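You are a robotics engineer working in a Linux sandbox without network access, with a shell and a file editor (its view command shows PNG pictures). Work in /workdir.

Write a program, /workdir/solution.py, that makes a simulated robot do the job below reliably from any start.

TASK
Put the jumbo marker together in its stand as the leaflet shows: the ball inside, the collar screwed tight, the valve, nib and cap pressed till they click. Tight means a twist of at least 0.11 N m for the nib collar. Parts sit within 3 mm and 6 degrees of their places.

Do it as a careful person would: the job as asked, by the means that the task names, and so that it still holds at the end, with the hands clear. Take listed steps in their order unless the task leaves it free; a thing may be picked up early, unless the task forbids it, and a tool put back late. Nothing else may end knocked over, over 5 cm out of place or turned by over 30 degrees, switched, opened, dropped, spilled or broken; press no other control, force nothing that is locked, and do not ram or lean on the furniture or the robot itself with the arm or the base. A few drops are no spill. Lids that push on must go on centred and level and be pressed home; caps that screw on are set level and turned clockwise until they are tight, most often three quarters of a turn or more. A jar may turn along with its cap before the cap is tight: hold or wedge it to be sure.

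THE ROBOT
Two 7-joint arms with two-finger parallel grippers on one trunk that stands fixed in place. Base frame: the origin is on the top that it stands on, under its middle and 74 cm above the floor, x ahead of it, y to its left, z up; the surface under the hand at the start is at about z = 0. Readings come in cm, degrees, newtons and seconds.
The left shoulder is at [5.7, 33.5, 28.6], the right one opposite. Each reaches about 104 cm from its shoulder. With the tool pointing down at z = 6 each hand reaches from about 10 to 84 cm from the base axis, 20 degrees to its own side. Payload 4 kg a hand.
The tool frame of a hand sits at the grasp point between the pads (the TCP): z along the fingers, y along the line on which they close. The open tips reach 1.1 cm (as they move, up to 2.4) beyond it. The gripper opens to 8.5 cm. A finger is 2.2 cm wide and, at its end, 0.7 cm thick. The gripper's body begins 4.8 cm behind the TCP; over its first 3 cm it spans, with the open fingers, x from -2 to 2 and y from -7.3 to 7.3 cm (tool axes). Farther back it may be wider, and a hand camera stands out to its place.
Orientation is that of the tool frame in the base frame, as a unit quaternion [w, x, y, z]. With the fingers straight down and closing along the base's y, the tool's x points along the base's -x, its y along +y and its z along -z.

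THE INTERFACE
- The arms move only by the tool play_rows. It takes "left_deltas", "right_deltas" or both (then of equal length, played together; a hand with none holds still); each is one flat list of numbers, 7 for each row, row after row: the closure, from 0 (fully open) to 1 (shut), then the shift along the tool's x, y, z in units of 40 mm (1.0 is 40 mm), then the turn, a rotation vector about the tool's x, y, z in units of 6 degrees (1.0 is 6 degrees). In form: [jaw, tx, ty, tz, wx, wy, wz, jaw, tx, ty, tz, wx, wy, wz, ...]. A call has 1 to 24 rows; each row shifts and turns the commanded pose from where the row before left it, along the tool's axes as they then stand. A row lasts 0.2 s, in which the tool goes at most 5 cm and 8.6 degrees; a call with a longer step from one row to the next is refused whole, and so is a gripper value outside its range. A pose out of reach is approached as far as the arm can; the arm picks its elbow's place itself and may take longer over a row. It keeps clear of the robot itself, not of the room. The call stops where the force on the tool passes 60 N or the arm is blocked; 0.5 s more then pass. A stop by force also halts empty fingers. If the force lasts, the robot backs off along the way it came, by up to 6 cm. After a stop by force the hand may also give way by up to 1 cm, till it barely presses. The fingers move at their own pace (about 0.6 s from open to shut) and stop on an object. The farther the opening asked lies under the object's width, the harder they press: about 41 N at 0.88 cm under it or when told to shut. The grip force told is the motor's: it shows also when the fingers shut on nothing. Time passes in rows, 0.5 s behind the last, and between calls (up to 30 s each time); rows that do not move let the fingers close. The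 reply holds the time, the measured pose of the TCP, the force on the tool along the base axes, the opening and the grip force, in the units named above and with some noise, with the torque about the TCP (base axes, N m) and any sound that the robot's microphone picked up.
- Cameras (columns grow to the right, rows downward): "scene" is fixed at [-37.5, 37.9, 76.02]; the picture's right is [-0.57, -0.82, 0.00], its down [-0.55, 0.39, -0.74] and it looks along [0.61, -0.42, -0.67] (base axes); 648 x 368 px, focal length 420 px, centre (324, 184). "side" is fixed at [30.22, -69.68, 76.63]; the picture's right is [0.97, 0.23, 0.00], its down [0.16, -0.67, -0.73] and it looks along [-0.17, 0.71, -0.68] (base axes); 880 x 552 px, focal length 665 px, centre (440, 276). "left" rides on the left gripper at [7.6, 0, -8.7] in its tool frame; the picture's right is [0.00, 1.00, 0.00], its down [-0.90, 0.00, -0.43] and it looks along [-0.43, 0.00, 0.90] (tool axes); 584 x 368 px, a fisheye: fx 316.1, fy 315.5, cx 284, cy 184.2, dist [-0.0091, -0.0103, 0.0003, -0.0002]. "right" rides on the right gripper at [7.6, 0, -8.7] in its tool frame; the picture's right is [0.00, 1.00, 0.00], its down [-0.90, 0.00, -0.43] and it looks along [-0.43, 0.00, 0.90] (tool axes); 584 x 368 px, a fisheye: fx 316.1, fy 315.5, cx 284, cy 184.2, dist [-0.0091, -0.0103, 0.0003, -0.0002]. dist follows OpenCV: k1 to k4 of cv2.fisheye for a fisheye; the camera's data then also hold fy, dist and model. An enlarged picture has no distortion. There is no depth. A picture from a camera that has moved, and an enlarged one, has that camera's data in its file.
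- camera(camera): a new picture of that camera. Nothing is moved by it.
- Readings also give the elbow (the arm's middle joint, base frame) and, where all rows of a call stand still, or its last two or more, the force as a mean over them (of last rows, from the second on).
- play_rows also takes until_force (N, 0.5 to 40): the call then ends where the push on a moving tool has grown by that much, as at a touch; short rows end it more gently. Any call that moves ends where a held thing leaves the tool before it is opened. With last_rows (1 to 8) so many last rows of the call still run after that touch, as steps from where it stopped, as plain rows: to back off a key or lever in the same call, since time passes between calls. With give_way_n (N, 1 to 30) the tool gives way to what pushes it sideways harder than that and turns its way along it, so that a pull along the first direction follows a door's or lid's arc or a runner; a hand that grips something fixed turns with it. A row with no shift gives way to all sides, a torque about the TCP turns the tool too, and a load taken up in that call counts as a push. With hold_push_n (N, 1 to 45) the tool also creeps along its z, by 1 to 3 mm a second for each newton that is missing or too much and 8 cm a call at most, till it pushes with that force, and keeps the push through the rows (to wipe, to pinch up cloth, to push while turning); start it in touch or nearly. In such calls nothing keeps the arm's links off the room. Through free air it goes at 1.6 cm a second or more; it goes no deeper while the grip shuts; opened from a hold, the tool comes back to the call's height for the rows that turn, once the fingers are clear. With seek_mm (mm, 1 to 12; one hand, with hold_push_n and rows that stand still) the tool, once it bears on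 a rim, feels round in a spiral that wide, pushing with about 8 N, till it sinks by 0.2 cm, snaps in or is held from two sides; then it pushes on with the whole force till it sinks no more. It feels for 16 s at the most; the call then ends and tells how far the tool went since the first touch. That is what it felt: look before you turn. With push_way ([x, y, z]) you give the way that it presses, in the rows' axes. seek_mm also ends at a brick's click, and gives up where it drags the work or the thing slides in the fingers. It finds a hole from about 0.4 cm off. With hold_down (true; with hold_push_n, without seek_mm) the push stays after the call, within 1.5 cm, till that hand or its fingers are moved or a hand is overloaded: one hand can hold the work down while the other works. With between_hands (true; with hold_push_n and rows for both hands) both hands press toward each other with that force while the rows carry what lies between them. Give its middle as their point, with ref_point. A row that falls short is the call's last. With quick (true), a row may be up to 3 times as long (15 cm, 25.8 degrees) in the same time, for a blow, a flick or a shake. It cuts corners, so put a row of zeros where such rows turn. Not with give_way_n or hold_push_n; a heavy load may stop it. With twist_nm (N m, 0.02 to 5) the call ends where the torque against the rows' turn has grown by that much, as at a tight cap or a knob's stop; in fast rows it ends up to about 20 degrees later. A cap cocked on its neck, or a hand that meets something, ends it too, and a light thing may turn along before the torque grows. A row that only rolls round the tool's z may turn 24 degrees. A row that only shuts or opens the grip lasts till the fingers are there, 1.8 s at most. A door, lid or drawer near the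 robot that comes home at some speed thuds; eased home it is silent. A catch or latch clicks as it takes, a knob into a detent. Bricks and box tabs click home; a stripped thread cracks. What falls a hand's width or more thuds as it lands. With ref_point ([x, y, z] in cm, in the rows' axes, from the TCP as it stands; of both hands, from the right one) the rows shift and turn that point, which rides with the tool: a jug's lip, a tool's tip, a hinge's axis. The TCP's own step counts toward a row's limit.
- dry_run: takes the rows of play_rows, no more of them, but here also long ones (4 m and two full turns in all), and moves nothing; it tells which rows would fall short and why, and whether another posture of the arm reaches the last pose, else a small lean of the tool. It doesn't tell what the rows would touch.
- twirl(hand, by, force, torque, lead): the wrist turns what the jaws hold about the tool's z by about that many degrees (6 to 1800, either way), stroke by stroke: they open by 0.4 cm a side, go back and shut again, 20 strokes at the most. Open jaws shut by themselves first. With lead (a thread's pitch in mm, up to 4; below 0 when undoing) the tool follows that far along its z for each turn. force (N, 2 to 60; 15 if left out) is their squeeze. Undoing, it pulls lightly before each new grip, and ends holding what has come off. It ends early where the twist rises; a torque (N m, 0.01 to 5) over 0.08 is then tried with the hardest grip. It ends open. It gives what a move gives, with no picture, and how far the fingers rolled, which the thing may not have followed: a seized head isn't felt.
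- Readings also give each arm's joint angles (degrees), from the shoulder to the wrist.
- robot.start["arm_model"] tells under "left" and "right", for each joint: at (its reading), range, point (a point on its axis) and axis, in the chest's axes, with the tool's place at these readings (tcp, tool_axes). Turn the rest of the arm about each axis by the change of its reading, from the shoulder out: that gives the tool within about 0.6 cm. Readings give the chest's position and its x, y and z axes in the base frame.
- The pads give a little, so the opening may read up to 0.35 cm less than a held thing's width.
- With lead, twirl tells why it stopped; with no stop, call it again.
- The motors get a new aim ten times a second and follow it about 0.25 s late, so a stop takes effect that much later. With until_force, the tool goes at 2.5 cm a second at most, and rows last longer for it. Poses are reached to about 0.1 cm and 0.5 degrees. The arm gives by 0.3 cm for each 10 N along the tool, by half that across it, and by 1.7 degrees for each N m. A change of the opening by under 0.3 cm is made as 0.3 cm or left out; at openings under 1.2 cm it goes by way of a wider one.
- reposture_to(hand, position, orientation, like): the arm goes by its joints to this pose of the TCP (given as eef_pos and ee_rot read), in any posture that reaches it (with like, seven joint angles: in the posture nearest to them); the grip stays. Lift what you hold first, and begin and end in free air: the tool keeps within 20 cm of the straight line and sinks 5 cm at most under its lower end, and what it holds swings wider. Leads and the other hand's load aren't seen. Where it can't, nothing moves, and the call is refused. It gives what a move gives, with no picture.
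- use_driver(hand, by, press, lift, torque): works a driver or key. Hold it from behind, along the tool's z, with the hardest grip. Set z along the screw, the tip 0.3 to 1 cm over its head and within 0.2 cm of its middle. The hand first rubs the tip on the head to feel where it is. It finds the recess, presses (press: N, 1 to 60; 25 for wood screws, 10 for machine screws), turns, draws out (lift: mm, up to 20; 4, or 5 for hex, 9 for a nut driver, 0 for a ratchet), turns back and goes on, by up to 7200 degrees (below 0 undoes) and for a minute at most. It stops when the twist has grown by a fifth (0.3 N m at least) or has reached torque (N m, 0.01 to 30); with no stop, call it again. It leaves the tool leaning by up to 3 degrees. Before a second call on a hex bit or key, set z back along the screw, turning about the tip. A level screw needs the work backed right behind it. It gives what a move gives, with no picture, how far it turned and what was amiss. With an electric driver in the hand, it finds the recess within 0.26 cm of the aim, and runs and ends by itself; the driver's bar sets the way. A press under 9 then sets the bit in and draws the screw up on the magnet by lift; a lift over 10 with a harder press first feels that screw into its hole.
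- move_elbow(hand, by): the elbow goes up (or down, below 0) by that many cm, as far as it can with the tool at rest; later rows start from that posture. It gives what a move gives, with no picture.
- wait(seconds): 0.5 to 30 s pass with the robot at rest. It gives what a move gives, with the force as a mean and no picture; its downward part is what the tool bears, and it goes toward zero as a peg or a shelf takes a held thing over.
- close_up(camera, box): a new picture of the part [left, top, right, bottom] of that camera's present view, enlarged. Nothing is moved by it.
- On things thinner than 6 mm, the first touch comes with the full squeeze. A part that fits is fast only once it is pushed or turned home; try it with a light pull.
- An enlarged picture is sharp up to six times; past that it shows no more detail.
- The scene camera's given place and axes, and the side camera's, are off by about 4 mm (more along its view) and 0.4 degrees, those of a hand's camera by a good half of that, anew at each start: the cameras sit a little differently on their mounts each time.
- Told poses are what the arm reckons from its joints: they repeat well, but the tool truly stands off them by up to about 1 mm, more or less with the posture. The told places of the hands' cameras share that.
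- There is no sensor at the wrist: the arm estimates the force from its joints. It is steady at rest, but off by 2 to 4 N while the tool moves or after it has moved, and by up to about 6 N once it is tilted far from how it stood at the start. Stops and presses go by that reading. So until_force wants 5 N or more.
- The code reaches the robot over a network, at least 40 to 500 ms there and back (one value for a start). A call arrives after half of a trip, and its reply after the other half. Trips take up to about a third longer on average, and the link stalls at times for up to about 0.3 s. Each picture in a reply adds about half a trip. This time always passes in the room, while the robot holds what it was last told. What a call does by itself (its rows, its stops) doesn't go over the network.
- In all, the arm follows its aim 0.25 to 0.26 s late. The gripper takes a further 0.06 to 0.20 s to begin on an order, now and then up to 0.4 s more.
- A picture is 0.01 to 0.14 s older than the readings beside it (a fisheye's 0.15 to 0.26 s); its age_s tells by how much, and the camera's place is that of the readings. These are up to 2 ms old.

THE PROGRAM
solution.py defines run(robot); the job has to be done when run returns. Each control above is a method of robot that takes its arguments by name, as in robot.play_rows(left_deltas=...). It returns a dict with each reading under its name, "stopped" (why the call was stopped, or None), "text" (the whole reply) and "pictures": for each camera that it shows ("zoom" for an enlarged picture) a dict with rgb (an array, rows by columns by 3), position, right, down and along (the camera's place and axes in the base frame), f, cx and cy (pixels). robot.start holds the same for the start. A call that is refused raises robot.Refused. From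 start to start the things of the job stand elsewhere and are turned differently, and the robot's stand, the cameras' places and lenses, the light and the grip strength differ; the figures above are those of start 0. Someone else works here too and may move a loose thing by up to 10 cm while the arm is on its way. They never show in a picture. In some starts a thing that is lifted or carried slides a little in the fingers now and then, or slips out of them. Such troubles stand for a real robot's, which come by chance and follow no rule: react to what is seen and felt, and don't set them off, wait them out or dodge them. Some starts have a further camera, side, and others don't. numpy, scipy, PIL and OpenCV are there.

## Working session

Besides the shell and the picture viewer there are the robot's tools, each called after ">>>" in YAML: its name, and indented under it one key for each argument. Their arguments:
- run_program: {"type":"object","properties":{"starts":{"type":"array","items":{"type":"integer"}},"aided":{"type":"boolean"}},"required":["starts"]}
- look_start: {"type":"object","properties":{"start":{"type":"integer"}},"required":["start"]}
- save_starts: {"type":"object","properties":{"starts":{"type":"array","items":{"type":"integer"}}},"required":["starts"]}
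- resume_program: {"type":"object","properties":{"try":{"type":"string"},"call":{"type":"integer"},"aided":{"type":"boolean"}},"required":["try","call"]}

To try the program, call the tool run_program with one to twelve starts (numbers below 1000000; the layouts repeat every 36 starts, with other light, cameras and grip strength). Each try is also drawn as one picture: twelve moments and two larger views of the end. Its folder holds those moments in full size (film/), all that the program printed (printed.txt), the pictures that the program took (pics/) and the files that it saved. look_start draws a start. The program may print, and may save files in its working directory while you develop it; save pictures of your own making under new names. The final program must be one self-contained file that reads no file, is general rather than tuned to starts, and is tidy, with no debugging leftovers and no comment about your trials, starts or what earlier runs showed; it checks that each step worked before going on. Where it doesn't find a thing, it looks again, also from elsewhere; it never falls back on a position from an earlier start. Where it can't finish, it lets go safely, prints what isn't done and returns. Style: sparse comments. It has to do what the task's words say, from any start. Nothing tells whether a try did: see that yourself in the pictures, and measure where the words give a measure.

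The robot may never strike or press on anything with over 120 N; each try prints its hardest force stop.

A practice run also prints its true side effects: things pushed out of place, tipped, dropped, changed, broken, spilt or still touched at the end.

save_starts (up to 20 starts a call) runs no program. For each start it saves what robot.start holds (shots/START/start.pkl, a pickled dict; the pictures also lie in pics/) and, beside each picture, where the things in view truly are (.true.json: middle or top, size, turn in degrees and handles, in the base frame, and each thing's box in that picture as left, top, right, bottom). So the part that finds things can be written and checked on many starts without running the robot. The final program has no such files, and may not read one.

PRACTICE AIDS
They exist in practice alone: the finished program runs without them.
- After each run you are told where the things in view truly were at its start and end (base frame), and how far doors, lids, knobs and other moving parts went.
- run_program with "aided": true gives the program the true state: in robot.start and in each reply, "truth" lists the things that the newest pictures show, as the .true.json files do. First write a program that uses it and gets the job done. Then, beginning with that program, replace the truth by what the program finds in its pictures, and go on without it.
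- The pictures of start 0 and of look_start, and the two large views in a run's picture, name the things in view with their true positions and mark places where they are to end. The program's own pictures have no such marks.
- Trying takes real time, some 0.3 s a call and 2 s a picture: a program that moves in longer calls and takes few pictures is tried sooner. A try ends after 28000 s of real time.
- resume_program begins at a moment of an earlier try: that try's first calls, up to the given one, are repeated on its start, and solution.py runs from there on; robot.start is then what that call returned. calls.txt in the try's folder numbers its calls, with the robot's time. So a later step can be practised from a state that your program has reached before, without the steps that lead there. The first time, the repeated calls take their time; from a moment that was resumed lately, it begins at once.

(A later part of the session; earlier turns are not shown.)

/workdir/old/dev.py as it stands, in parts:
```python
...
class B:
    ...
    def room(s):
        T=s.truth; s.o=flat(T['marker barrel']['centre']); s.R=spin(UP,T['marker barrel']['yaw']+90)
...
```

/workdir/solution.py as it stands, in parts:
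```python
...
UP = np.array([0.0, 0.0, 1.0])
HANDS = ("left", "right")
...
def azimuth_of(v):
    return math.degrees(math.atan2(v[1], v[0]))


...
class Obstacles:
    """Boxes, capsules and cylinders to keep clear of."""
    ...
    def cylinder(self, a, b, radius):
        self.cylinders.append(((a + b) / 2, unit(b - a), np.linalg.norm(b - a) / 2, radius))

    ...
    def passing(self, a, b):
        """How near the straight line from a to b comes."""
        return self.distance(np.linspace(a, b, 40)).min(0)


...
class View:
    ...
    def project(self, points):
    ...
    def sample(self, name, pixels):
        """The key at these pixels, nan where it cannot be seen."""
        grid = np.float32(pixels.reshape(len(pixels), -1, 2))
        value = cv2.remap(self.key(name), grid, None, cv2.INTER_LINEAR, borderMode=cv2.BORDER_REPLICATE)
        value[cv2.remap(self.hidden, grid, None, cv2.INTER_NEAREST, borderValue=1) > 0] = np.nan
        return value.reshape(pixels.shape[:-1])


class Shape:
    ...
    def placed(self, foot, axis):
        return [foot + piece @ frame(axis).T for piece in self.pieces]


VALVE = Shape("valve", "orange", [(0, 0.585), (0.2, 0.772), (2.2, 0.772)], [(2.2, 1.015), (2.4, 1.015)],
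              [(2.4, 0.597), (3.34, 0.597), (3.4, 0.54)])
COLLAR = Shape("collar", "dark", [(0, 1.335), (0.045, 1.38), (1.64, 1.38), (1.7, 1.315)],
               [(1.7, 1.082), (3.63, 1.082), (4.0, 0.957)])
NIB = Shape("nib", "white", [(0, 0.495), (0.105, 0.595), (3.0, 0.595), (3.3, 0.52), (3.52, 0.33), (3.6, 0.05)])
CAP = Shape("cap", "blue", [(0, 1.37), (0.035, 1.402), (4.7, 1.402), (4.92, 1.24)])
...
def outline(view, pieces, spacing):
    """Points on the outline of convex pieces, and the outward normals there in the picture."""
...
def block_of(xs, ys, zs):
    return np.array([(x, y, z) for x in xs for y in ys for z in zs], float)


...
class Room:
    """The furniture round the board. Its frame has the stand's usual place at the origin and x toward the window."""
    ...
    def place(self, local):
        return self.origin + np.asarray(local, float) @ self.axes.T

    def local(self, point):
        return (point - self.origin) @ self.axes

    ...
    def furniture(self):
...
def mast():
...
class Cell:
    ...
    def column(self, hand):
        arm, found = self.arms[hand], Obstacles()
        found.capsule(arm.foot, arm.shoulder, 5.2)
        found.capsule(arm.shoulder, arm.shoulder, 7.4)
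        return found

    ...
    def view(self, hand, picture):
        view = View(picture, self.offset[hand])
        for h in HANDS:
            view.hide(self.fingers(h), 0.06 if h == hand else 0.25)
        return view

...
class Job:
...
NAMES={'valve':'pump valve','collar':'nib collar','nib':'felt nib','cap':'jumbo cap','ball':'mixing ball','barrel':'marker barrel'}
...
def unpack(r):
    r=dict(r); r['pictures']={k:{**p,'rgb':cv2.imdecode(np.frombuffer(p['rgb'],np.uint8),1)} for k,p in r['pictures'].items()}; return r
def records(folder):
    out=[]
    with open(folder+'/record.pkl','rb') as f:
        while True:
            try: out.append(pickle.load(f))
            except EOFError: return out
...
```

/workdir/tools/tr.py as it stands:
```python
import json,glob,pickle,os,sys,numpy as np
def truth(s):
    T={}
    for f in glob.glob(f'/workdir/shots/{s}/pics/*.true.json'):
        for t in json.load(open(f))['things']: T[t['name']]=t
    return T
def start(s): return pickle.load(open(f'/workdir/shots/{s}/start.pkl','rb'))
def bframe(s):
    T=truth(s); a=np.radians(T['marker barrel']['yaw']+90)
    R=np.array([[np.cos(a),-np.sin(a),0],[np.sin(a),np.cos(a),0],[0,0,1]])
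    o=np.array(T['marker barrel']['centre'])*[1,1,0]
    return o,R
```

View /tmp/a.png

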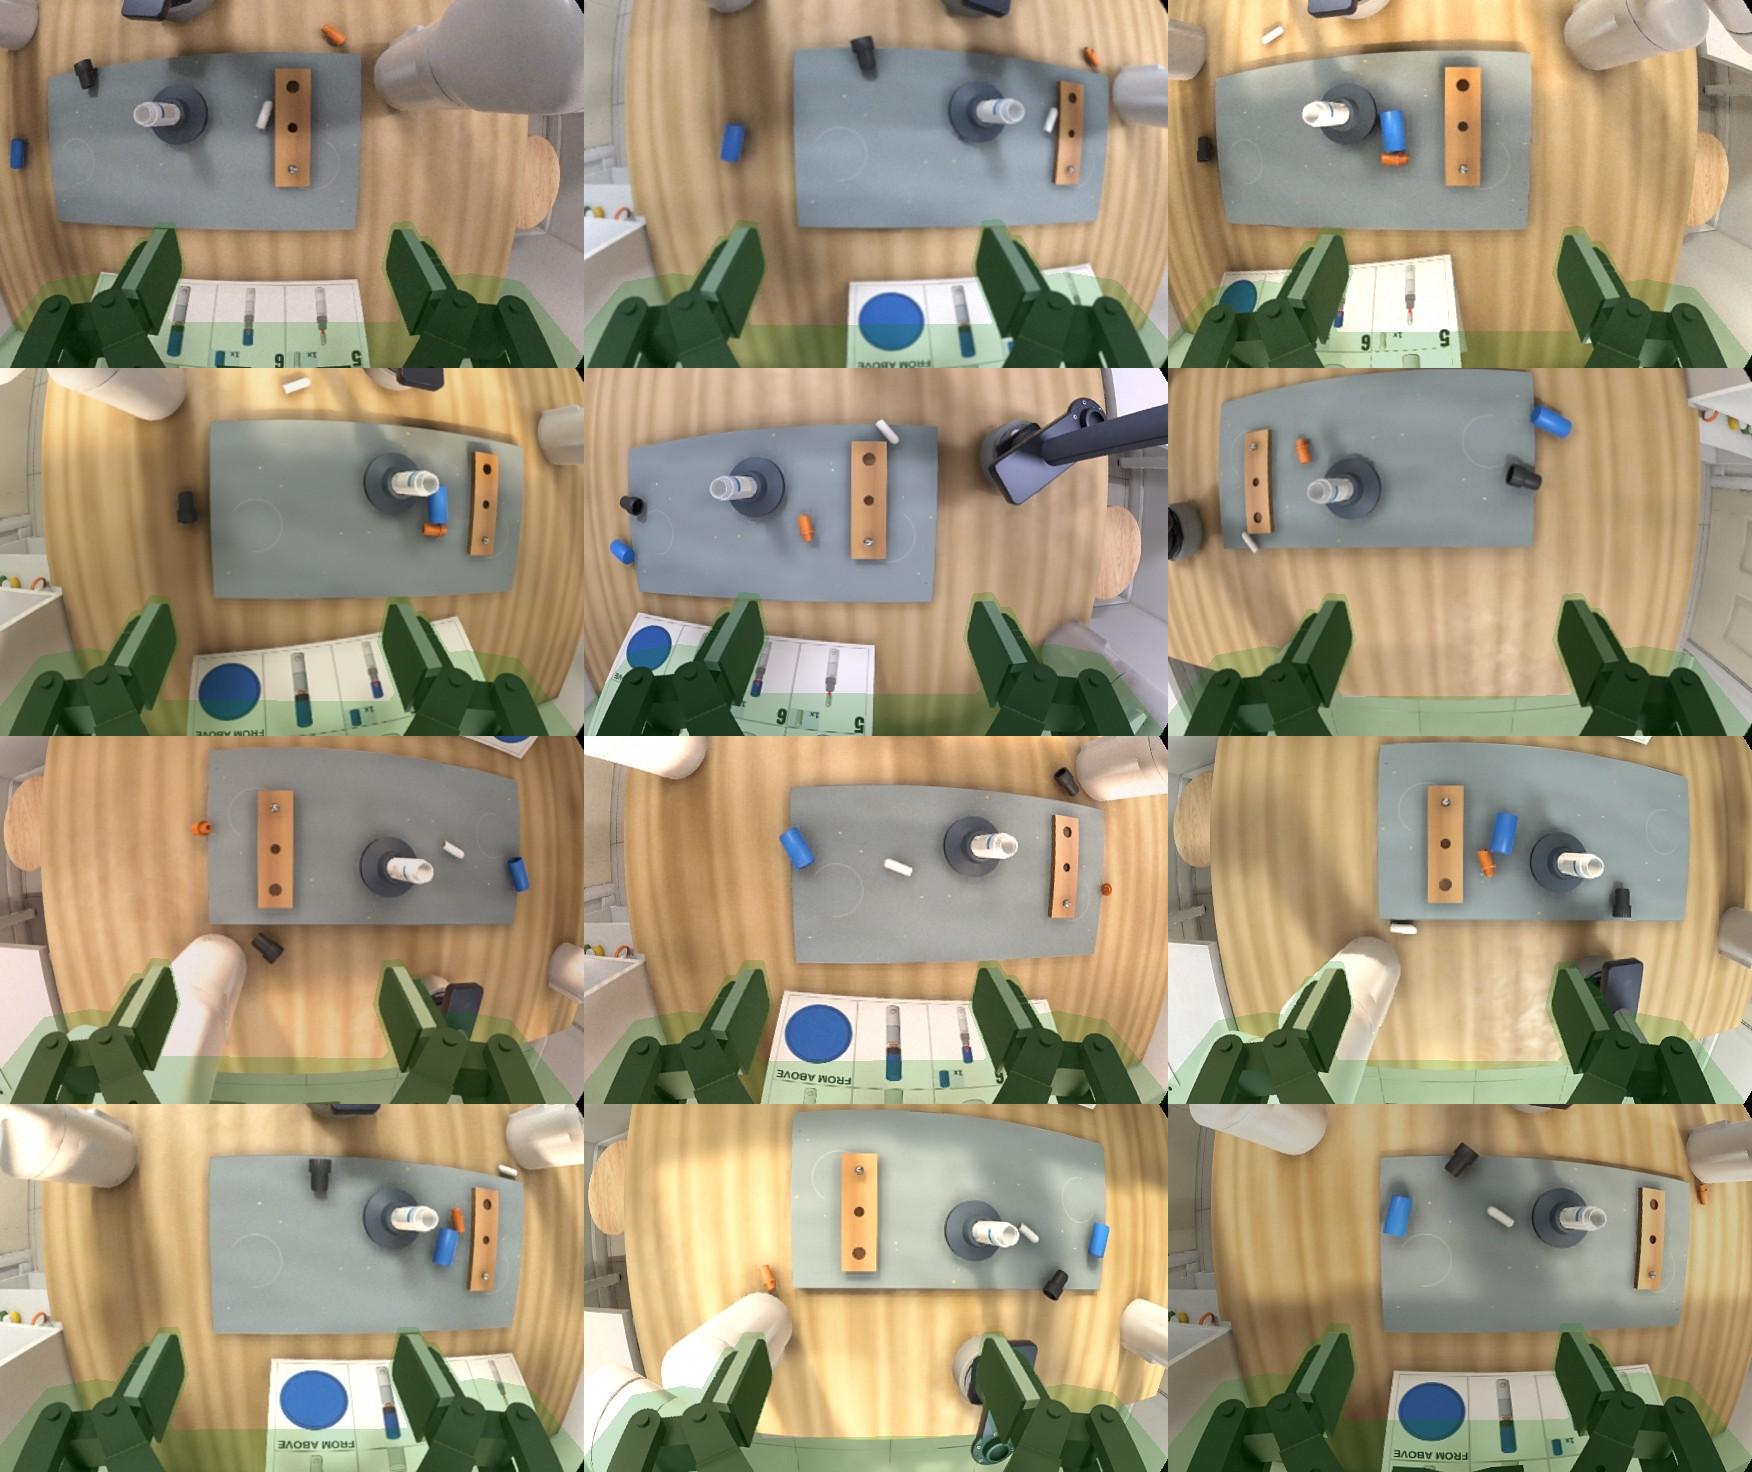

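```bash
cd /workdir && cat > tools/lib.py <<'E'
import sys,glob,os; sys.path.insert(0,'/workdir/tools')
OUT='/tmp/rp'; os.makedirs(OUT,exist_ok=True)
exec(compile(open('/workdir/solution.py').read(),'/workdir/solution.py','exec'))
from tr import truth,start,bframe
class Fake:
    class Refused(Exception): pass
    def __getattr__(s,n): raise SystemExit('tape ended at '+n)
def draw(view,items,size=380):
    im=view.rgb.copy(); im[view.hidden>0]=im[view.hidden>0]*0.6+np.array([0,80,0])
    for shape,pose in items:
        P,N=outline(view,shape.placed(pose.foot,pose.axis),5)
        for u in view.project(P): cv2.circle(im,(int(u[0]*8),int(u[1]*8)),7,(255,0,0),-1,cv2.LINE_AA,3)
    return cv2.resize(im,(size,int(size*im.shape[0]/im.shape[1])),interpolation=cv2.INTER_AREA)
def sheet(ims,n,out='/tmp/a.png'):
    w=max(i.shape[1] for i in ims); h=max(i.shape[0] for i in ims); W=np.zeros((h*((len(ims)+n-1)//n),w*n,3),np.uint8)
    for k,i in enumerate(ims): W[h*(k//n):h*(k//n)+i.shape[0],w*(k%n):w*(k%n)+i.shape[1]]=i
    cv2.imwrite(out,W[...,::-1])
E
cat > /tmp/t1.py <<'E'
exec(open('/workdir/tools/lib.py').read())
def disc(d):
    n=int(d/0.25)|1; return cv2.getStructuringElement(cv2.MORPH_ELLIPSE,(n,n))
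def spots(view,shape,room):
    xs,ys=np.arange(-32,30,0.25),np.arange(-52,52,0.25)
    grid=room.place(block_of(xs,ys,[1.6])).reshape(len(xs),len(ys),3); px=view.project(grid)
    key=view.sample(shape.colour,px); seen=np.isfinite(key); key=np.float32(np.where(seen,key,np.nanmedian(key)))
    core=cv2.erode(cv2.GaussianBlur(key,(0,0),1),disc(0.8*shape.radius))
    core=cv2.GaussianBlur(core,(0,0),shape.radius*2)
    rise=core-cv2.GaussianBlur(cv2.morphologyEx(key,cv2.MORPH_OPEN,disc(2*shape.radius+2)),(0,0),2)
    peak=(rise==cv2.dilate(rise,disc(4)))&seen&(rise>0.15)
    return [(rise[i,j],grid[i,j],{k:float(view.sample(k,px[i:i+1,j])[0]) for k in('orange','blue','dark','white')}) for i,j in zip(*np.nonzero(peak))]
for f in sorted(glob.glob('/workdir/runs/022_*')):
    s=int(f.split('start')[1]); T=truth(s); R=records(f); st=unpack(R[0][2]); fk=Fake(); fk.start=st
    J=Job(fk); cams=[unpack(r[2]) for r in R if r[0]=='camera']; J.cell.reading=unpack([r[2] for r in R if r[0]=='reposture_to' and not isinstance(r[2],str)][-1])
    views=[J.cell.view(h,c['pictures'][h]) for h,c in zip(HANDS,cams)]
    t=time.time(); J.room=Room(views,J.room); o,Rb=bframe(s); J.centre=J.room.origin
    print('==',s,J.room.origin-o,round(J.room.board[2]-azimuth_of(Rb[:,0]),1),round(J.room.score,2),round(J.room.leaflet_score,2),round(time.time()-t,1))
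    O=Obstacles(J.room.furniture(),mast(),J.cell.column('left'),J.cell.column('right')); O.cylinder(J.centre,J.centre+UP*3.2,4.0); O.cylinder(J.centre,J.centre+UP*13,1.5)
    for sh in (VALVE,COLLAR,NIB,CAP):
        c=np.array(T[NAMES[sh.name]]['centre']) if NAMES[sh.name] in T else None
        for v in views:
            S=[x for x in sorted(spots(v,sh,J.room),key=lambda x:-x[0])[:25] if O.passing(x[1],v.at)>0]
            good=[x for x in S if np.linalg.norm((x[1]-c)[:2])<2.5]; bad=[x for x in S if np.linalg.norm((x[1]-c)[:2])>=2.5]
            fm=lambda x:'%.2f o%.1f b%.1f d%.1f w%.1f'%(x[0],*x[2].values())
            print('  ',sh.name[:3],fm(good[0]) if good else '-- NONE --','|',*[fm(x)+str(J.room.local(x[1])[:2].round()) for x in bad[:2]])
E
python3 /tmp/t1.py
```

```text
== 0 [0.03 0.04 0.  ] 0.4 0.8 0.61 0.3
   val 1.27 o2.8 b-2.3 d-15.0 w18.9 | 1.12 o1.5 b-1.3 d-14.4 w20.4[ 8. 16.] 0.52 o1.0 b-0.9 d-13.0 w18.9[-5. 25.]
   val 1.37 o2.6 b-2.1 d-14.8 w18.9 | 0.81 o1.0 b-0.9 d-15.4 w22.7[ 9. 15.] 0.35 o0.9 b-0.8 d-13.8 w20.3[-2. 25.]
   col 1.91 o0.2 b-0.1 d-10.9 w17.3 | 0.53 o-0.9 b0.9 d-11.5 w18.5[  3. -31.] 0.45 o-0.0 b0.0 d-12.5 w20.1[-7.  2.]
   col 1.48 o-0.2 b0.2 d-11.9 w19.1 | 1.89 o0.6 b-0.5 d-8.4 w12.7[-28.  46.] 0.60 o0.1 b-0.0 d-12.6 w20.0[ 2. 13.]
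   nib 2.18 o0.2 b-0.1 d-15.1 w24.0 | 0.92 o0.3 b-0.2 d-15.2 w24.0[24. 24.] 0.87 o0.1 b-0.1 d-14.1 w22.4[ 8. 15.]
   nib 2.67 o-0.1 b0.1 d-15.4 w24.8 | 2.38 o1.2 b-1.1 d-14.4 w20.7[-3. 14.] 2.36 o-0.1 b0.1 d-14.9 w24.0[ 16. -52.]
   cap 1.79 o-1.9 b1.9 d-12.7 w20.5 | 0.54 o-0.1 b0.1 d-13.5 w21.7[-7. 14.]
   cap 2.06 o-2.0 b2.0 d-13.2 w21.3 | 0.47 o-0.3 b0.3 d-13.9 w22.4[-7. 13.] 0.43 o-0.3 b0.3 d-14.1 w22.7[-7. 17.]
== 13 [-0.15  0.01  0.  ] 0.2 0.77 0.65 0.3
   val 1.42 o3.1 b-2.6 d-15.3 w18.3 | 1.12 o1.7 b-1.4 d-14.6 w20.4[ 8. 16.] 0.59 o1.2 b-1.1 d-13.0 w18.6[-9. 15.]
   val 1.36 o3.1 b-2.5 d-14.6 w17.7 | 0.91 o1.4 b-1.2 d-15.5 w22.3[ 8. 14.] 0.60 o1.5 b-1.3 d-13.1 w18.2[-9. 15.]
   col 1.16 o0.5 b-0.4 d-12.4 w19.2 | 0.70 o-0.7 b0.7 d-12.0 w19.3[ -1. -22.] 0.53 o1.1 b-0.9 d-9.9 w14.3[ 30. -47.]
   col 0.85 o0.5 b-0.4 d-13.1 w20.2 | 0.39 o-0.1 b0.1 d-13.4 w21.5[ -1. -22.] 0.34 o1.5 b-1.3 d-13.9 w19.5[-11. -39.]
   nib 2.21 o0.2 b-0.1 d-15.4 w24.4 | 1.25 o-1.5 b1.4 d-13.6 w21.8[ -1. -25.] 1.25 o0.5 b-0.4 d-12.5 w19.2[-11.  16.]
   nib 2.21 o0.0 b-0.1 d-15.7 w25.1 | 3.72 o1.0 b-0.9 d-15.7 w23.1[-3. 14.] 3.63 o1.2 b-1.0 d-15.6 w22.8[ 2. 14.]
   cap 1.44 o-1.8 b1.8 d-13.1 w21.0 | 0.59 o0.1 b-0.1 d-14.0 w22.2[-7. 14.] 0.38 o0.5 b-0.4 d-12.3 w19.0[-11.  16.]
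   cap 1.26 o-1.9 b1.7 d-14.1 w22.6 | 0.60 o0.1 b-0.1 d-14.5 w23.1[-7. 13.] 0.46 o0.4 b-0.4 d-13.2 w20.4[-11.  16.]
== 14 [0.01 0.03 0.  ] -0.6 0.73 0.53 0.3
   val 1.00 o2.2 b-1.8 d-15.6 w20.8 | 1.03 o1.3 b-1.2 d-15.0 w21.5[ 8. 16.] 0.29 o1.0 b-1.0 d-15.5 w22.8[-2. 40.]
   val 0.76 o1.8 b-1.6 d-15.5 w21.1 | 0.75 o1.0 b-0.9 d-15.2 w22.4[ 8. 15.] 0.70 o0.9 b-0.8 d-14.6 w21.6[17. 12.]
   col 1.50 o-0.1 b0.1 d-12.2 w19.6 | 2.69 o0.3 b-0.3 d-8.0 w12.4[ 30. -47.] 0.79 o-1.1 b1.0 d-12.8 w20.5[  8. -22.]
   col 1.31 o0.0 b-0.0 d-12.7 w20.3 | 0.65 o-0.4 b0.3 d-13.4 w21.6[  8. -22.] 0.42 o-0.2 b0.1 d-14.6 w23.5[-7. 16.]
   nib 2.09 o0.0 b-0.0 d-15.7 w25.2 | 1.25 o-0.2 b0.1 d-14.6 w23.4[-7. 15.] 1.12 o-2.2 b2.0 d-14.3 w22.9[ 11. -23.]
   nib 1.46 o0.0 b-0.0 d-15.4 w24.7 | 3.63 o0.7 b-0.7 d-15.4 w23.3[-3. 14.] 3.49 o0.8 b-0.7 d-15.4 w23.1[ 2. 14.]
   cap -- NONE -- | 1.64 o-2.3 b2.1 d-14.0 w22.5[  9. -25.] 0.55 o-0.2 b0.1 d-14.4 w23.2[-7. 14.]
   cap 1.21 o-1.8 b1.7 d-14.4 w23.2 | 0.52 o-0.2 b0.1 d-14.5 w23.3[-7. 14.] 0.36 o0.2 b-0.2 d-14.0 w22.1[ 24. -52.]
== 25 [-0.03 -0.15  0.  ] 0.3 0.75 0.59 0.3
   val 1.91 o2.6 b-2.2 d-15.4 w19.6 | 1.11 o1.4 b-1.3 d-14.7 w20.7[ 9. 16.] 0.69 o1.0 b-0.9 d-14.7 w21.4[ 18. -12.]
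   val 2.02 o2.7 b-2.2 d-15.1 w19.2 | 1.02 o1.4 b-1.3 d-15.2 w21.5[ 8. 14.] 0.87 o1.1 b-1.1 d-14.7 w21.2[ 18. -12.]
   col 1.79 o-0.1 b0.0 d-11.5 w18.4 | 1.14 o0.5 b-0.5 d-8.4 w12.7[ 30. -47.] 0.89 o-0.2 b0.1 d-13.9 w22.2[-0. 12.]
   col 1.32 o0.0 b-0.0 d-12.5 w19.9 | 0.87 o-0.0 b-0.0 d-13.4 w21.3[-0.  9.] 0.81 o0.0 b-0.1 d-13.8 w21.9[-1. 13.]
   nib 3.20 o0.1 b-0.1 d-15.6 w25.0 | 1.44 o-0.1 b0.1 d-14.6 w23.4[-7. 15.] 1.29 o-1.3 b1.2 d-14.5 w23.2[2. 8.]
   nib 3.25 o0.1 b-0.1 d-15.6 w24.8 | 2.97 o0.0 b-0.1 d-13.8 w22.0[-1. 12.] 2.86 o0.1 b-0.2 d-15.3 w24.3[ 16. -52.]
   cap 1.38 o-2.1 b2.0 d-13.8 w22.2 | 0.60 o-0.2 b0.1 d-14.0 w22.4[-1. 12.] 0.51 o-0.2 b0.1 d-14.5 w23.3[-7. 14.]
   cap 1.43 o-1.9 b1.8 d-13.9 w22.3 | 0.63 o-0.1 b0.0 d-14.6 w23.4[-7. 14.] 0.40 o0.0 b-0.1 d-14.0 w22.2[-2. 12.]
== 27 [ 0.04 -0.05  0.  ] 0.3 0.75 0.58 0.3
   val 1.75 o2.4 b-2.1 d-15.7 w20.2 | 1.07 o1.5 b-1.3 d-15.0 w21.0[ 8. 16.] 0.85 o1.1 b-1.0 d-14.7 w21.2[ 17. -12.]
   val 1.82 o2.6 b-2.1 d-15.1 w19.4 | 1.05 o1.3 b-1.2 d-15.0 w21.5[ 8. 14.] 0.34 o1.1 b-1.0 d-15.7 w22.8[-20.  -6.]
   col 1.54 o0.2 b-0.2 d-12.5 w19.6 | 0.71 o0.0 b-0.1 d-14.0 w22.2[-2. -7.] 0.48 o-0.0 b-0.0 d-14.7 w23.3[-6. -8.]
   col 1.50 o0.0 b-0.1 d-12.7 w20.2 | 0.59 o-0.1 b0.0 d-14.2 w22.6[-7. 17.] 0.45 o0.4 b-0.4 d-14.0 w21.7[ 22. -52.]
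   nib 2.01 o0.2 b-0.3 d-15.4 w24.1 | 1.17 o0.2 b-0.2 d-15.1 w23.9[ 7. 15.] 1.02 o-0.1 b-0.0 d-14.4 w22.9[-7. 14.]
   nib 2.66 o0.2 b-0.2 d-15.2 w23.9 | 2.96 o1.1 b-1.0 d-15.3 w22.2[-3. 14.] 2.28 o1.4 b-1.3 d-15.1 w21.3[ 2. 14.]
   cap 1.46 o-2.0 b1.8 d-14.1 w22.7 | 0.71 o-0.1 b-0.0 d-14.7 w23.4[-7. -8.] 0.55 o-0.1 b-0.0 d-14.3 w22.7[-7. 14.]
   cap 1.36 o-2.1 b1.9 d-13.6 w21.8 | 0.70 o-0.1 b0.0 d-14.2 w22.6[-6. -7.] 0.49 o-0.0 b-0.0 d-12.7 w20.2[  7. -32.]
== 28 [ 0.03 -0.14  0.  ] -0.2 0.78 0.62 0.3
   val 1.77 o2.4 b-1.9 d-15.6 w20.8 | 1.05 o1.7 b-1.4 d-14.7 w20.5[ 9. 16.] 0.69 o1.3 b-1.2 d-14.6 w20.8[17. 20.]
   val 1.73 o2.1 b-1.8 d-14.8 w19.9 | 0.87 o1.1 b-1.0 d-15.1 w22.0[ 8. 14.] 0.75 o0.8 b-0.8 d-14.5 w21.6[ -4. -25.]
   col 1.45 o0.4 b-0.3 d-11.7 w18.1 | 0.89 o0.2 b-0.2 d-13.9 w22.0[ 1. 19.] 0.85 o-0.6 b0.6 d-12.0 w19.2[ -4. -26.]
   col 1.53 o0.0 b0.0 d-11.8 w19.0 | 0.85 o-0.1 b0.0 d-13.8 w22.0[ 1. 20.] 0.80 o0.0 b-0.0 d-13.4 w21.4[-1. 12.]
   nib 2.35 o0.4 b-0.3 d-15.6 w24.4 | 1.17 o0.1 b-0.1 d-14.3 w22.7[-7. 15.] 1.13 o0.4 b-0.3 d-14.8 w23.1[ 7. 15.]
   nib 2.64 o-0.0 b0.0 d-15.4 w24.7 | 3.33 o0.8 b-0.8 d-15.3 w22.8[-4. 14.] 3.18 o0.9 b-0.9 d-15.2 w22.5[ 2. 14.]
   cap 1.52 o-1.8 b1.7 d-13.6 w21.9 | 0.86 o0.2 b-0.2 d-13.9 w22.0[ 0. 18.] 0.54 o0.3 b-0.3 d-11.9 w18.6[  7. -32.]
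   cap 1.97 o-2.0 b1.8 d-14.1 w22.7 | 0.55 o-0.2 b0.1 d-14.2 w22.8[-0. 19.] 0.52 o0.0 b0.0 d-11.8 w19.0[  7. -32.]
== 30 [0.08 0.1  0.  ] -0.6 0.73 0.58 0.4
   val 1.06 o2.3 b-1.9 d-15.0 w19.9 | 1.03 o1.5 b-1.3 d-14.7 w20.8[ 9. 16.] 0.26 o1.4 b-1.2 d-15.1 w21.5[-5. 17.]
   val 1.22 o2.6 b-2.2 d-15.4 w19.7 | 0.76 o1.1 b-1.0 d-15.5 w22.6[ 8. 15.] 0.37 o1.6 b-1.4 d-13.5 w18.8[-4. 16.]
   col -- NONE -- | 1.13 o-0.1 b0.1 d-12.0 w19.2[  1. -22.] 0.72 o1.1 b-1.1 d-13.5 w19.4[  1. -36.]
   col 1.04 o0.1 b-0.0 d-13.1 w21.0 | 0.66 o-0.1 b0.1 d-13.2 w21.2[  2. -21.] 0.49 o0.5 b-0.5 d-14.0 w21.5[ 23. -52.]
   nib 1.87 o0.1 b-0.1 d-15.6 w24.8 | 2.40 o0.0 b0.0 d-13.3 w21.3[  2. -18.] 1.86 o0.2 b-0.2 d-15.3 w24.1[25. -1.]
   nib 1.74 o0.0 b-0.0 d-15.7 w25.2 | 2.81 o0.9 b-0.8 d-15.6 w23.3[-3. 14.] 2.69 o0.9 b-0.9 d-15.6 w23.2[ 2. 14.]
   cap 1.51 o-1.8 b1.7 d-13.8 w22.2 | 0.54 o-0.1 b0.0 d-14.3 w22.9[-7. 14.]
   cap 1.20 o-1.9 b1.7 d-14.5 w23.3 | 0.52 o-0.1 b0.0 d-14.8 w23.8[-7. 14.] 0.24 o0.1 b-0.1 d-15.2 w24.1[ 17. -52.]
== 32 [ 0.1  -0.16  0.  ] 0.2 0.77 0.69 0.4
   val 0.70 o2.6 b-2.2 d-15.5 w19.6 | 1.23 o1.6 b-1.5 d-15.5 w21.5[ 9. 16.] 0.59 o2.0 b-1.7 d-13.6 w18.0[ 2. 16.]
   val 1.27 o3.1 b-2.5 d-14.3 w17.1 | 0.73 o1.5 b-1.3 d-15.0 w21.2[ 9. 16.] 0.62 o2.0 b-1.7 d-12.8 w16.9[-3. 16.]
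   col 1.29 o0.3 b-0.3 d-12.1 w18.9 | 2.37 o0.3 b-0.2 d-7.8 w12.2[ 30. -46.] 0.57 o-1.1 b1.0 d-13.2 w21.3[ -2. -21.]
   col 1.08 o0.2 b-0.2 d-12.1 w19.0 | 2.82 o0.1 b-0.1 d-7.7 w12.2[-28.  46.] 0.54 o0.1 b-0.1 d-14.3 w22.7[-7. 15.]
   nib 2.09 o0.1 b-0.2 d-15.5 w24.5 | 1.57 o0.0 b-0.1 d-14.9 w23.6[-7. 16.] 1.24 o-0.1 b-0.0 d-14.5 w23.1[ -7. -16.]
   nib 2.31 o0.2 b-0.2 d-14.9 w23.6 | 4.30 o0.9 b-0.9 d-15.1 w22.4[ 2. 14.] 4.18 o0.8 b-0.8 d-15.1 w22.5[-3. 14.]
   cap 1.73 o-2.1 b1.8 d-14.6 w23.5 | 0.60 o0.0 b-0.1 d-14.6 w23.2[-7. 15.] 0.29 o0.5 b-0.6 d-15.7 w23.9[-9. 37.]
   cap 1.43 o-2.0 b1.7 d-14.1 w22.6 | 0.74 o0.1 b-0.1 d-14.1 w22.3[-7. 14.] 0.38 o0.8 b-0.8 d-15.1 w22.6[-2. 14.]
== 5 [-0.1  -0.05  0.  ] 0.2 0.81 0.64 0.4
   val 1.61 o2.7 b-2.2 d-15.5 w19.7 | 1.14 o1.6 b-1.4 d-14.7 w20.6[ 8. 16.] 0.62 o1.2 b-1.1 d-11.5 w16.3[  3. -25.]
   val 1.67 o2.7 b-2.2 d-15.3 w19.3 | 0.98 o1.4 b-1.3 d-14.9 w21.1[ 8. 14.] 0.69 o1.1 b-1.0 d-12.5 w17.8[  3. -25.]
   col 1.37 o0.4 b-0.4 d-10.8 w16.6 | 0.87 o0.1 b-0.1 d-14.4 w22.7[-7. 14.] 0.53 o1.3 b-1.2 d-13.5 w19.1[ -8. -27.]
   col 1.23 o0.2 b-0.2 d-11.0 w17.3 | 2.33 o0.2 b-0.1 d-7.8 w12.3[-28.  46.] 0.92 o-1.8 b1.7 d-12.2 w19.5[3. 6.]
   nib 2.69 o0.0 b-0.0 d-15.7 w25.1 | 1.96 o-1.5 b1.4 d-14.8 w23.8[1. 6.] 1.66 o0.1 b-0.2 d-14.6 w23.1[-7. 14.]
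   nib 2.69 o0.1 b-0.1 d-15.6 w24.9 | 3.38 o1.7 b-1.5 d-15.3 w21.1[-3. 14.] 2.98 o0.2 b-0.2 d-14.8 w23.3[ 16. -52.]
   cap 1.45 o-2.1 b1.9 d-14.4 w23.1 | 0.63 o0.2 b-0.2 d-11.2 w17.6[  4. -27.] 0.54 o0.1 b-0.1 d-14.4 w22.8[-7. 14.]
   cap 1.47 o-2.2 b2.0 d-13.8 w22.2 | 0.61 o0.1 b-0.2 d-13.9 w21.9[-7. 14.] 0.48 o0.2 b-0.2 d-11.1 w17.5[  4. -27.]
== 7 [0.09 0.05 0.  ] -0.5 0.73 0.61 0.4
   val 1.83 o2.2 b-1.8 d-15.5 w20.8 | 1.06 o1.3 b-1.1 d-14.7 w21.1[ 8. 16.] 0.51 o0.9 b-0.9 d-14.3 w21.1[ 18. -22.]
   val 1.93 o2.6 b-2.2 d-15.3 w19.5 | 0.92 o1.3 b-1.1 d-15.1 w21.8[ 8. 14.] 0.41 o1.1 b-1.0 d-14.4 w21.0[-5. 17.]
   col 2.30 o-0.2 b0.2 d-9.0 w14.4 | 1.01 o-2.4 b2.3 d-12.7 w20.4[  9. -24.] 0.75 o-0.3 b0.3 d-13.7 w22.1[-7. 15.]
   col 1.22 o-0.1 b0.1 d-12.2 w19.6 | 0.82 o-0.1 b0.1 d-12.8 w20.5[-6. 16.] 0.69 o1.1 b-1.0 d-13.6 w19.5[26. 40.]
   nib 2.54 o-0.0 b0.0 d-15.5 w24.9 | 1.11 o0.1 b-0.0 d-15.4 w24.7[23. 16.] 1.06 o0.1 b-0.0 d-14.8 w23.7[ 21. -11.]
   nib 2.30 o0.1 b-0.1 d-15.1 w24.1 | 3.13 o1.1 b-1.0 d-15.2 w22.4[-4. 14.] 3.00 o1.1 b-1.0 d-15.3 w22.3[ 2. 14.]
   cap 2.29 o-1.7 b1.7 d-14.2 w22.8 | 0.52 o-0.3 b0.3 d-14.1 w22.7[-7. 14.]
   cap 2.11 o-2.0 b1.9 d-14.1 w22.7 | 0.53 o-0.2 b0.1 d-13.9 w22.3[-7. 13.] 0.39 o-0.2 b0.1 d-14.3 w23.0[ 6. 11.]
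== 8 [-0.08  0.05  0.  ] 0.0 0.78 0.6 0.4
   val 0.95 o2.2 b-1.9 d-15.7 w20.7 | 1.14 o1.7 b-1.5 d-15.2 w21.0[ 8. 16.] 0.54 o1.8 b-1.6 d-14.5 w19.8[ 2. 15.]
   val 0.98 o2.7 b-2.3 d-15.5 w19.5 | 0.88 o1.9 b-1.6 d-15.3 w21.0[ 9. 16.] 0.69 o2.1 b-1.8 d-14.6 w19.5[ 2. 16.]
   col 1.50 o-0.0 b-0.0 d-12.0 w19.2 | 0.89 o-0.5 b0.5 d-13.1 w21.1[ -4. -12.] 0.77 o0.2 b-0.2 d-13.3 w21.0[-7.  2.]
   col 1.28 o0.3 b-0.3 d-13.1 w20.4 | 0.76 o0.4 b-0.4 d-13.6 w21.0[-7.  2.] 0.45 o-0.2 b0.2 d-13.7 w22.0[ -4. -12.]
   nib 2.96 o0.1 b-0.1 d-15.7 w24.9 | 1.57 o0.0 b-0.1 d-15.0 w23.8[-7. 16.] 1.36 o0.0 b-0.1 d-14.9 w23.7[ -7. -13.]
   nib 2.01 o0.4 b-0.4 d-15.6 w24.3 | 2.85 o1.1 b-1.1 d-15.7 w22.8[-3. 14.] 2.83 o1.1 b-1.1 d-15.7 w22.6[ 2. 14.]
   cap 1.38 o-2.1 b1.9 d-14.5 w23.2 | 0.64 o0.1 b-0.1 d-14.9 w23.8[-7. 16.] 0.23 o0.7 b-0.7 d-15.6 w23.5[-1. 37.]
   cap 1.38 o-1.8 b1.6 d-14.8 w23.8 | 0.74 o0.3 b-0.3 d-15.0 w23.5[-7. 15.] 0.28 o0.3 b-0.3 d-14.8 w23.1[ 16. -52.]
== 9 [-0.17  0.04  0.  ] 0.4 0.75 0.63 0.4
   val 1.40 o2.8 b-2.4 d-15.3 w19.1 | 1.05 o1.4 b-1.2 d-14.6 w20.8[ 8. 16.] 0.86 o1.1 b-1.0 d-14.1 w20.4[ 18. -18.]
   val 1.26 o3.0 b-2.4 d-14.8 w18.2 | 0.89 o1.3 b-1.2 d-15.5 w22.2[ 8. 14.] 0.84 o1.1 b-1.1 d-14.6 w21.0[ 17. -19.]
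   col 1.54 o0.0 b-0.0 d-10.5 w16.8 | 0.85 o1.2 b-1.1 d-13.1 w18.6[-16.  -5.] 0.65 o-0.5 b0.5 d-12.6 w20.3[  6. -11.]
   col 1.21 o0.1 b-0.1 d-12.4 w19.7 | 0.46 o-0.0 b-0.0 d-14.7 w23.4[-7. 16.] 0.45 o0.6 b-0.6 d-14.0 w21.3[ 22. -52.]
   nib 2.38 o0.0 b-0.0 d-15.7 w25.1 | 1.31 o-0.0 b0.0 d-12.9 w20.7[ -4. -23.] 1.23 o-0.1 b0.1 d-14.6 w23.3[-7. 15.]
   nib 1.93 o0.1 b-0.1 d-15.7 w24.9 | 3.25 o1.0 b-0.9 d-15.6 w22.9[-3. 14.] 3.20 o1.2 b-1.1 d-15.5 w22.6[ 2. 14.]
   cap 1.44 o-1.9 b1.8 d-14.0 w22.5 | 0.54 o-0.1 b0.1 d-14.6 w23.4[-7. 14.] 0.20 o0.0 b-0.0 d-15.7 w25.1[-12.  17.]
   cap 1.31 o-2.0 b1.8 d-14.3 w23.0 | 0.51 o-0.0 b-0.0 d-14.7 w23.5[-7. 14.] 0.25 o0.2 b-0.2 d-15.0 w23.7[ 16. -52.]
```

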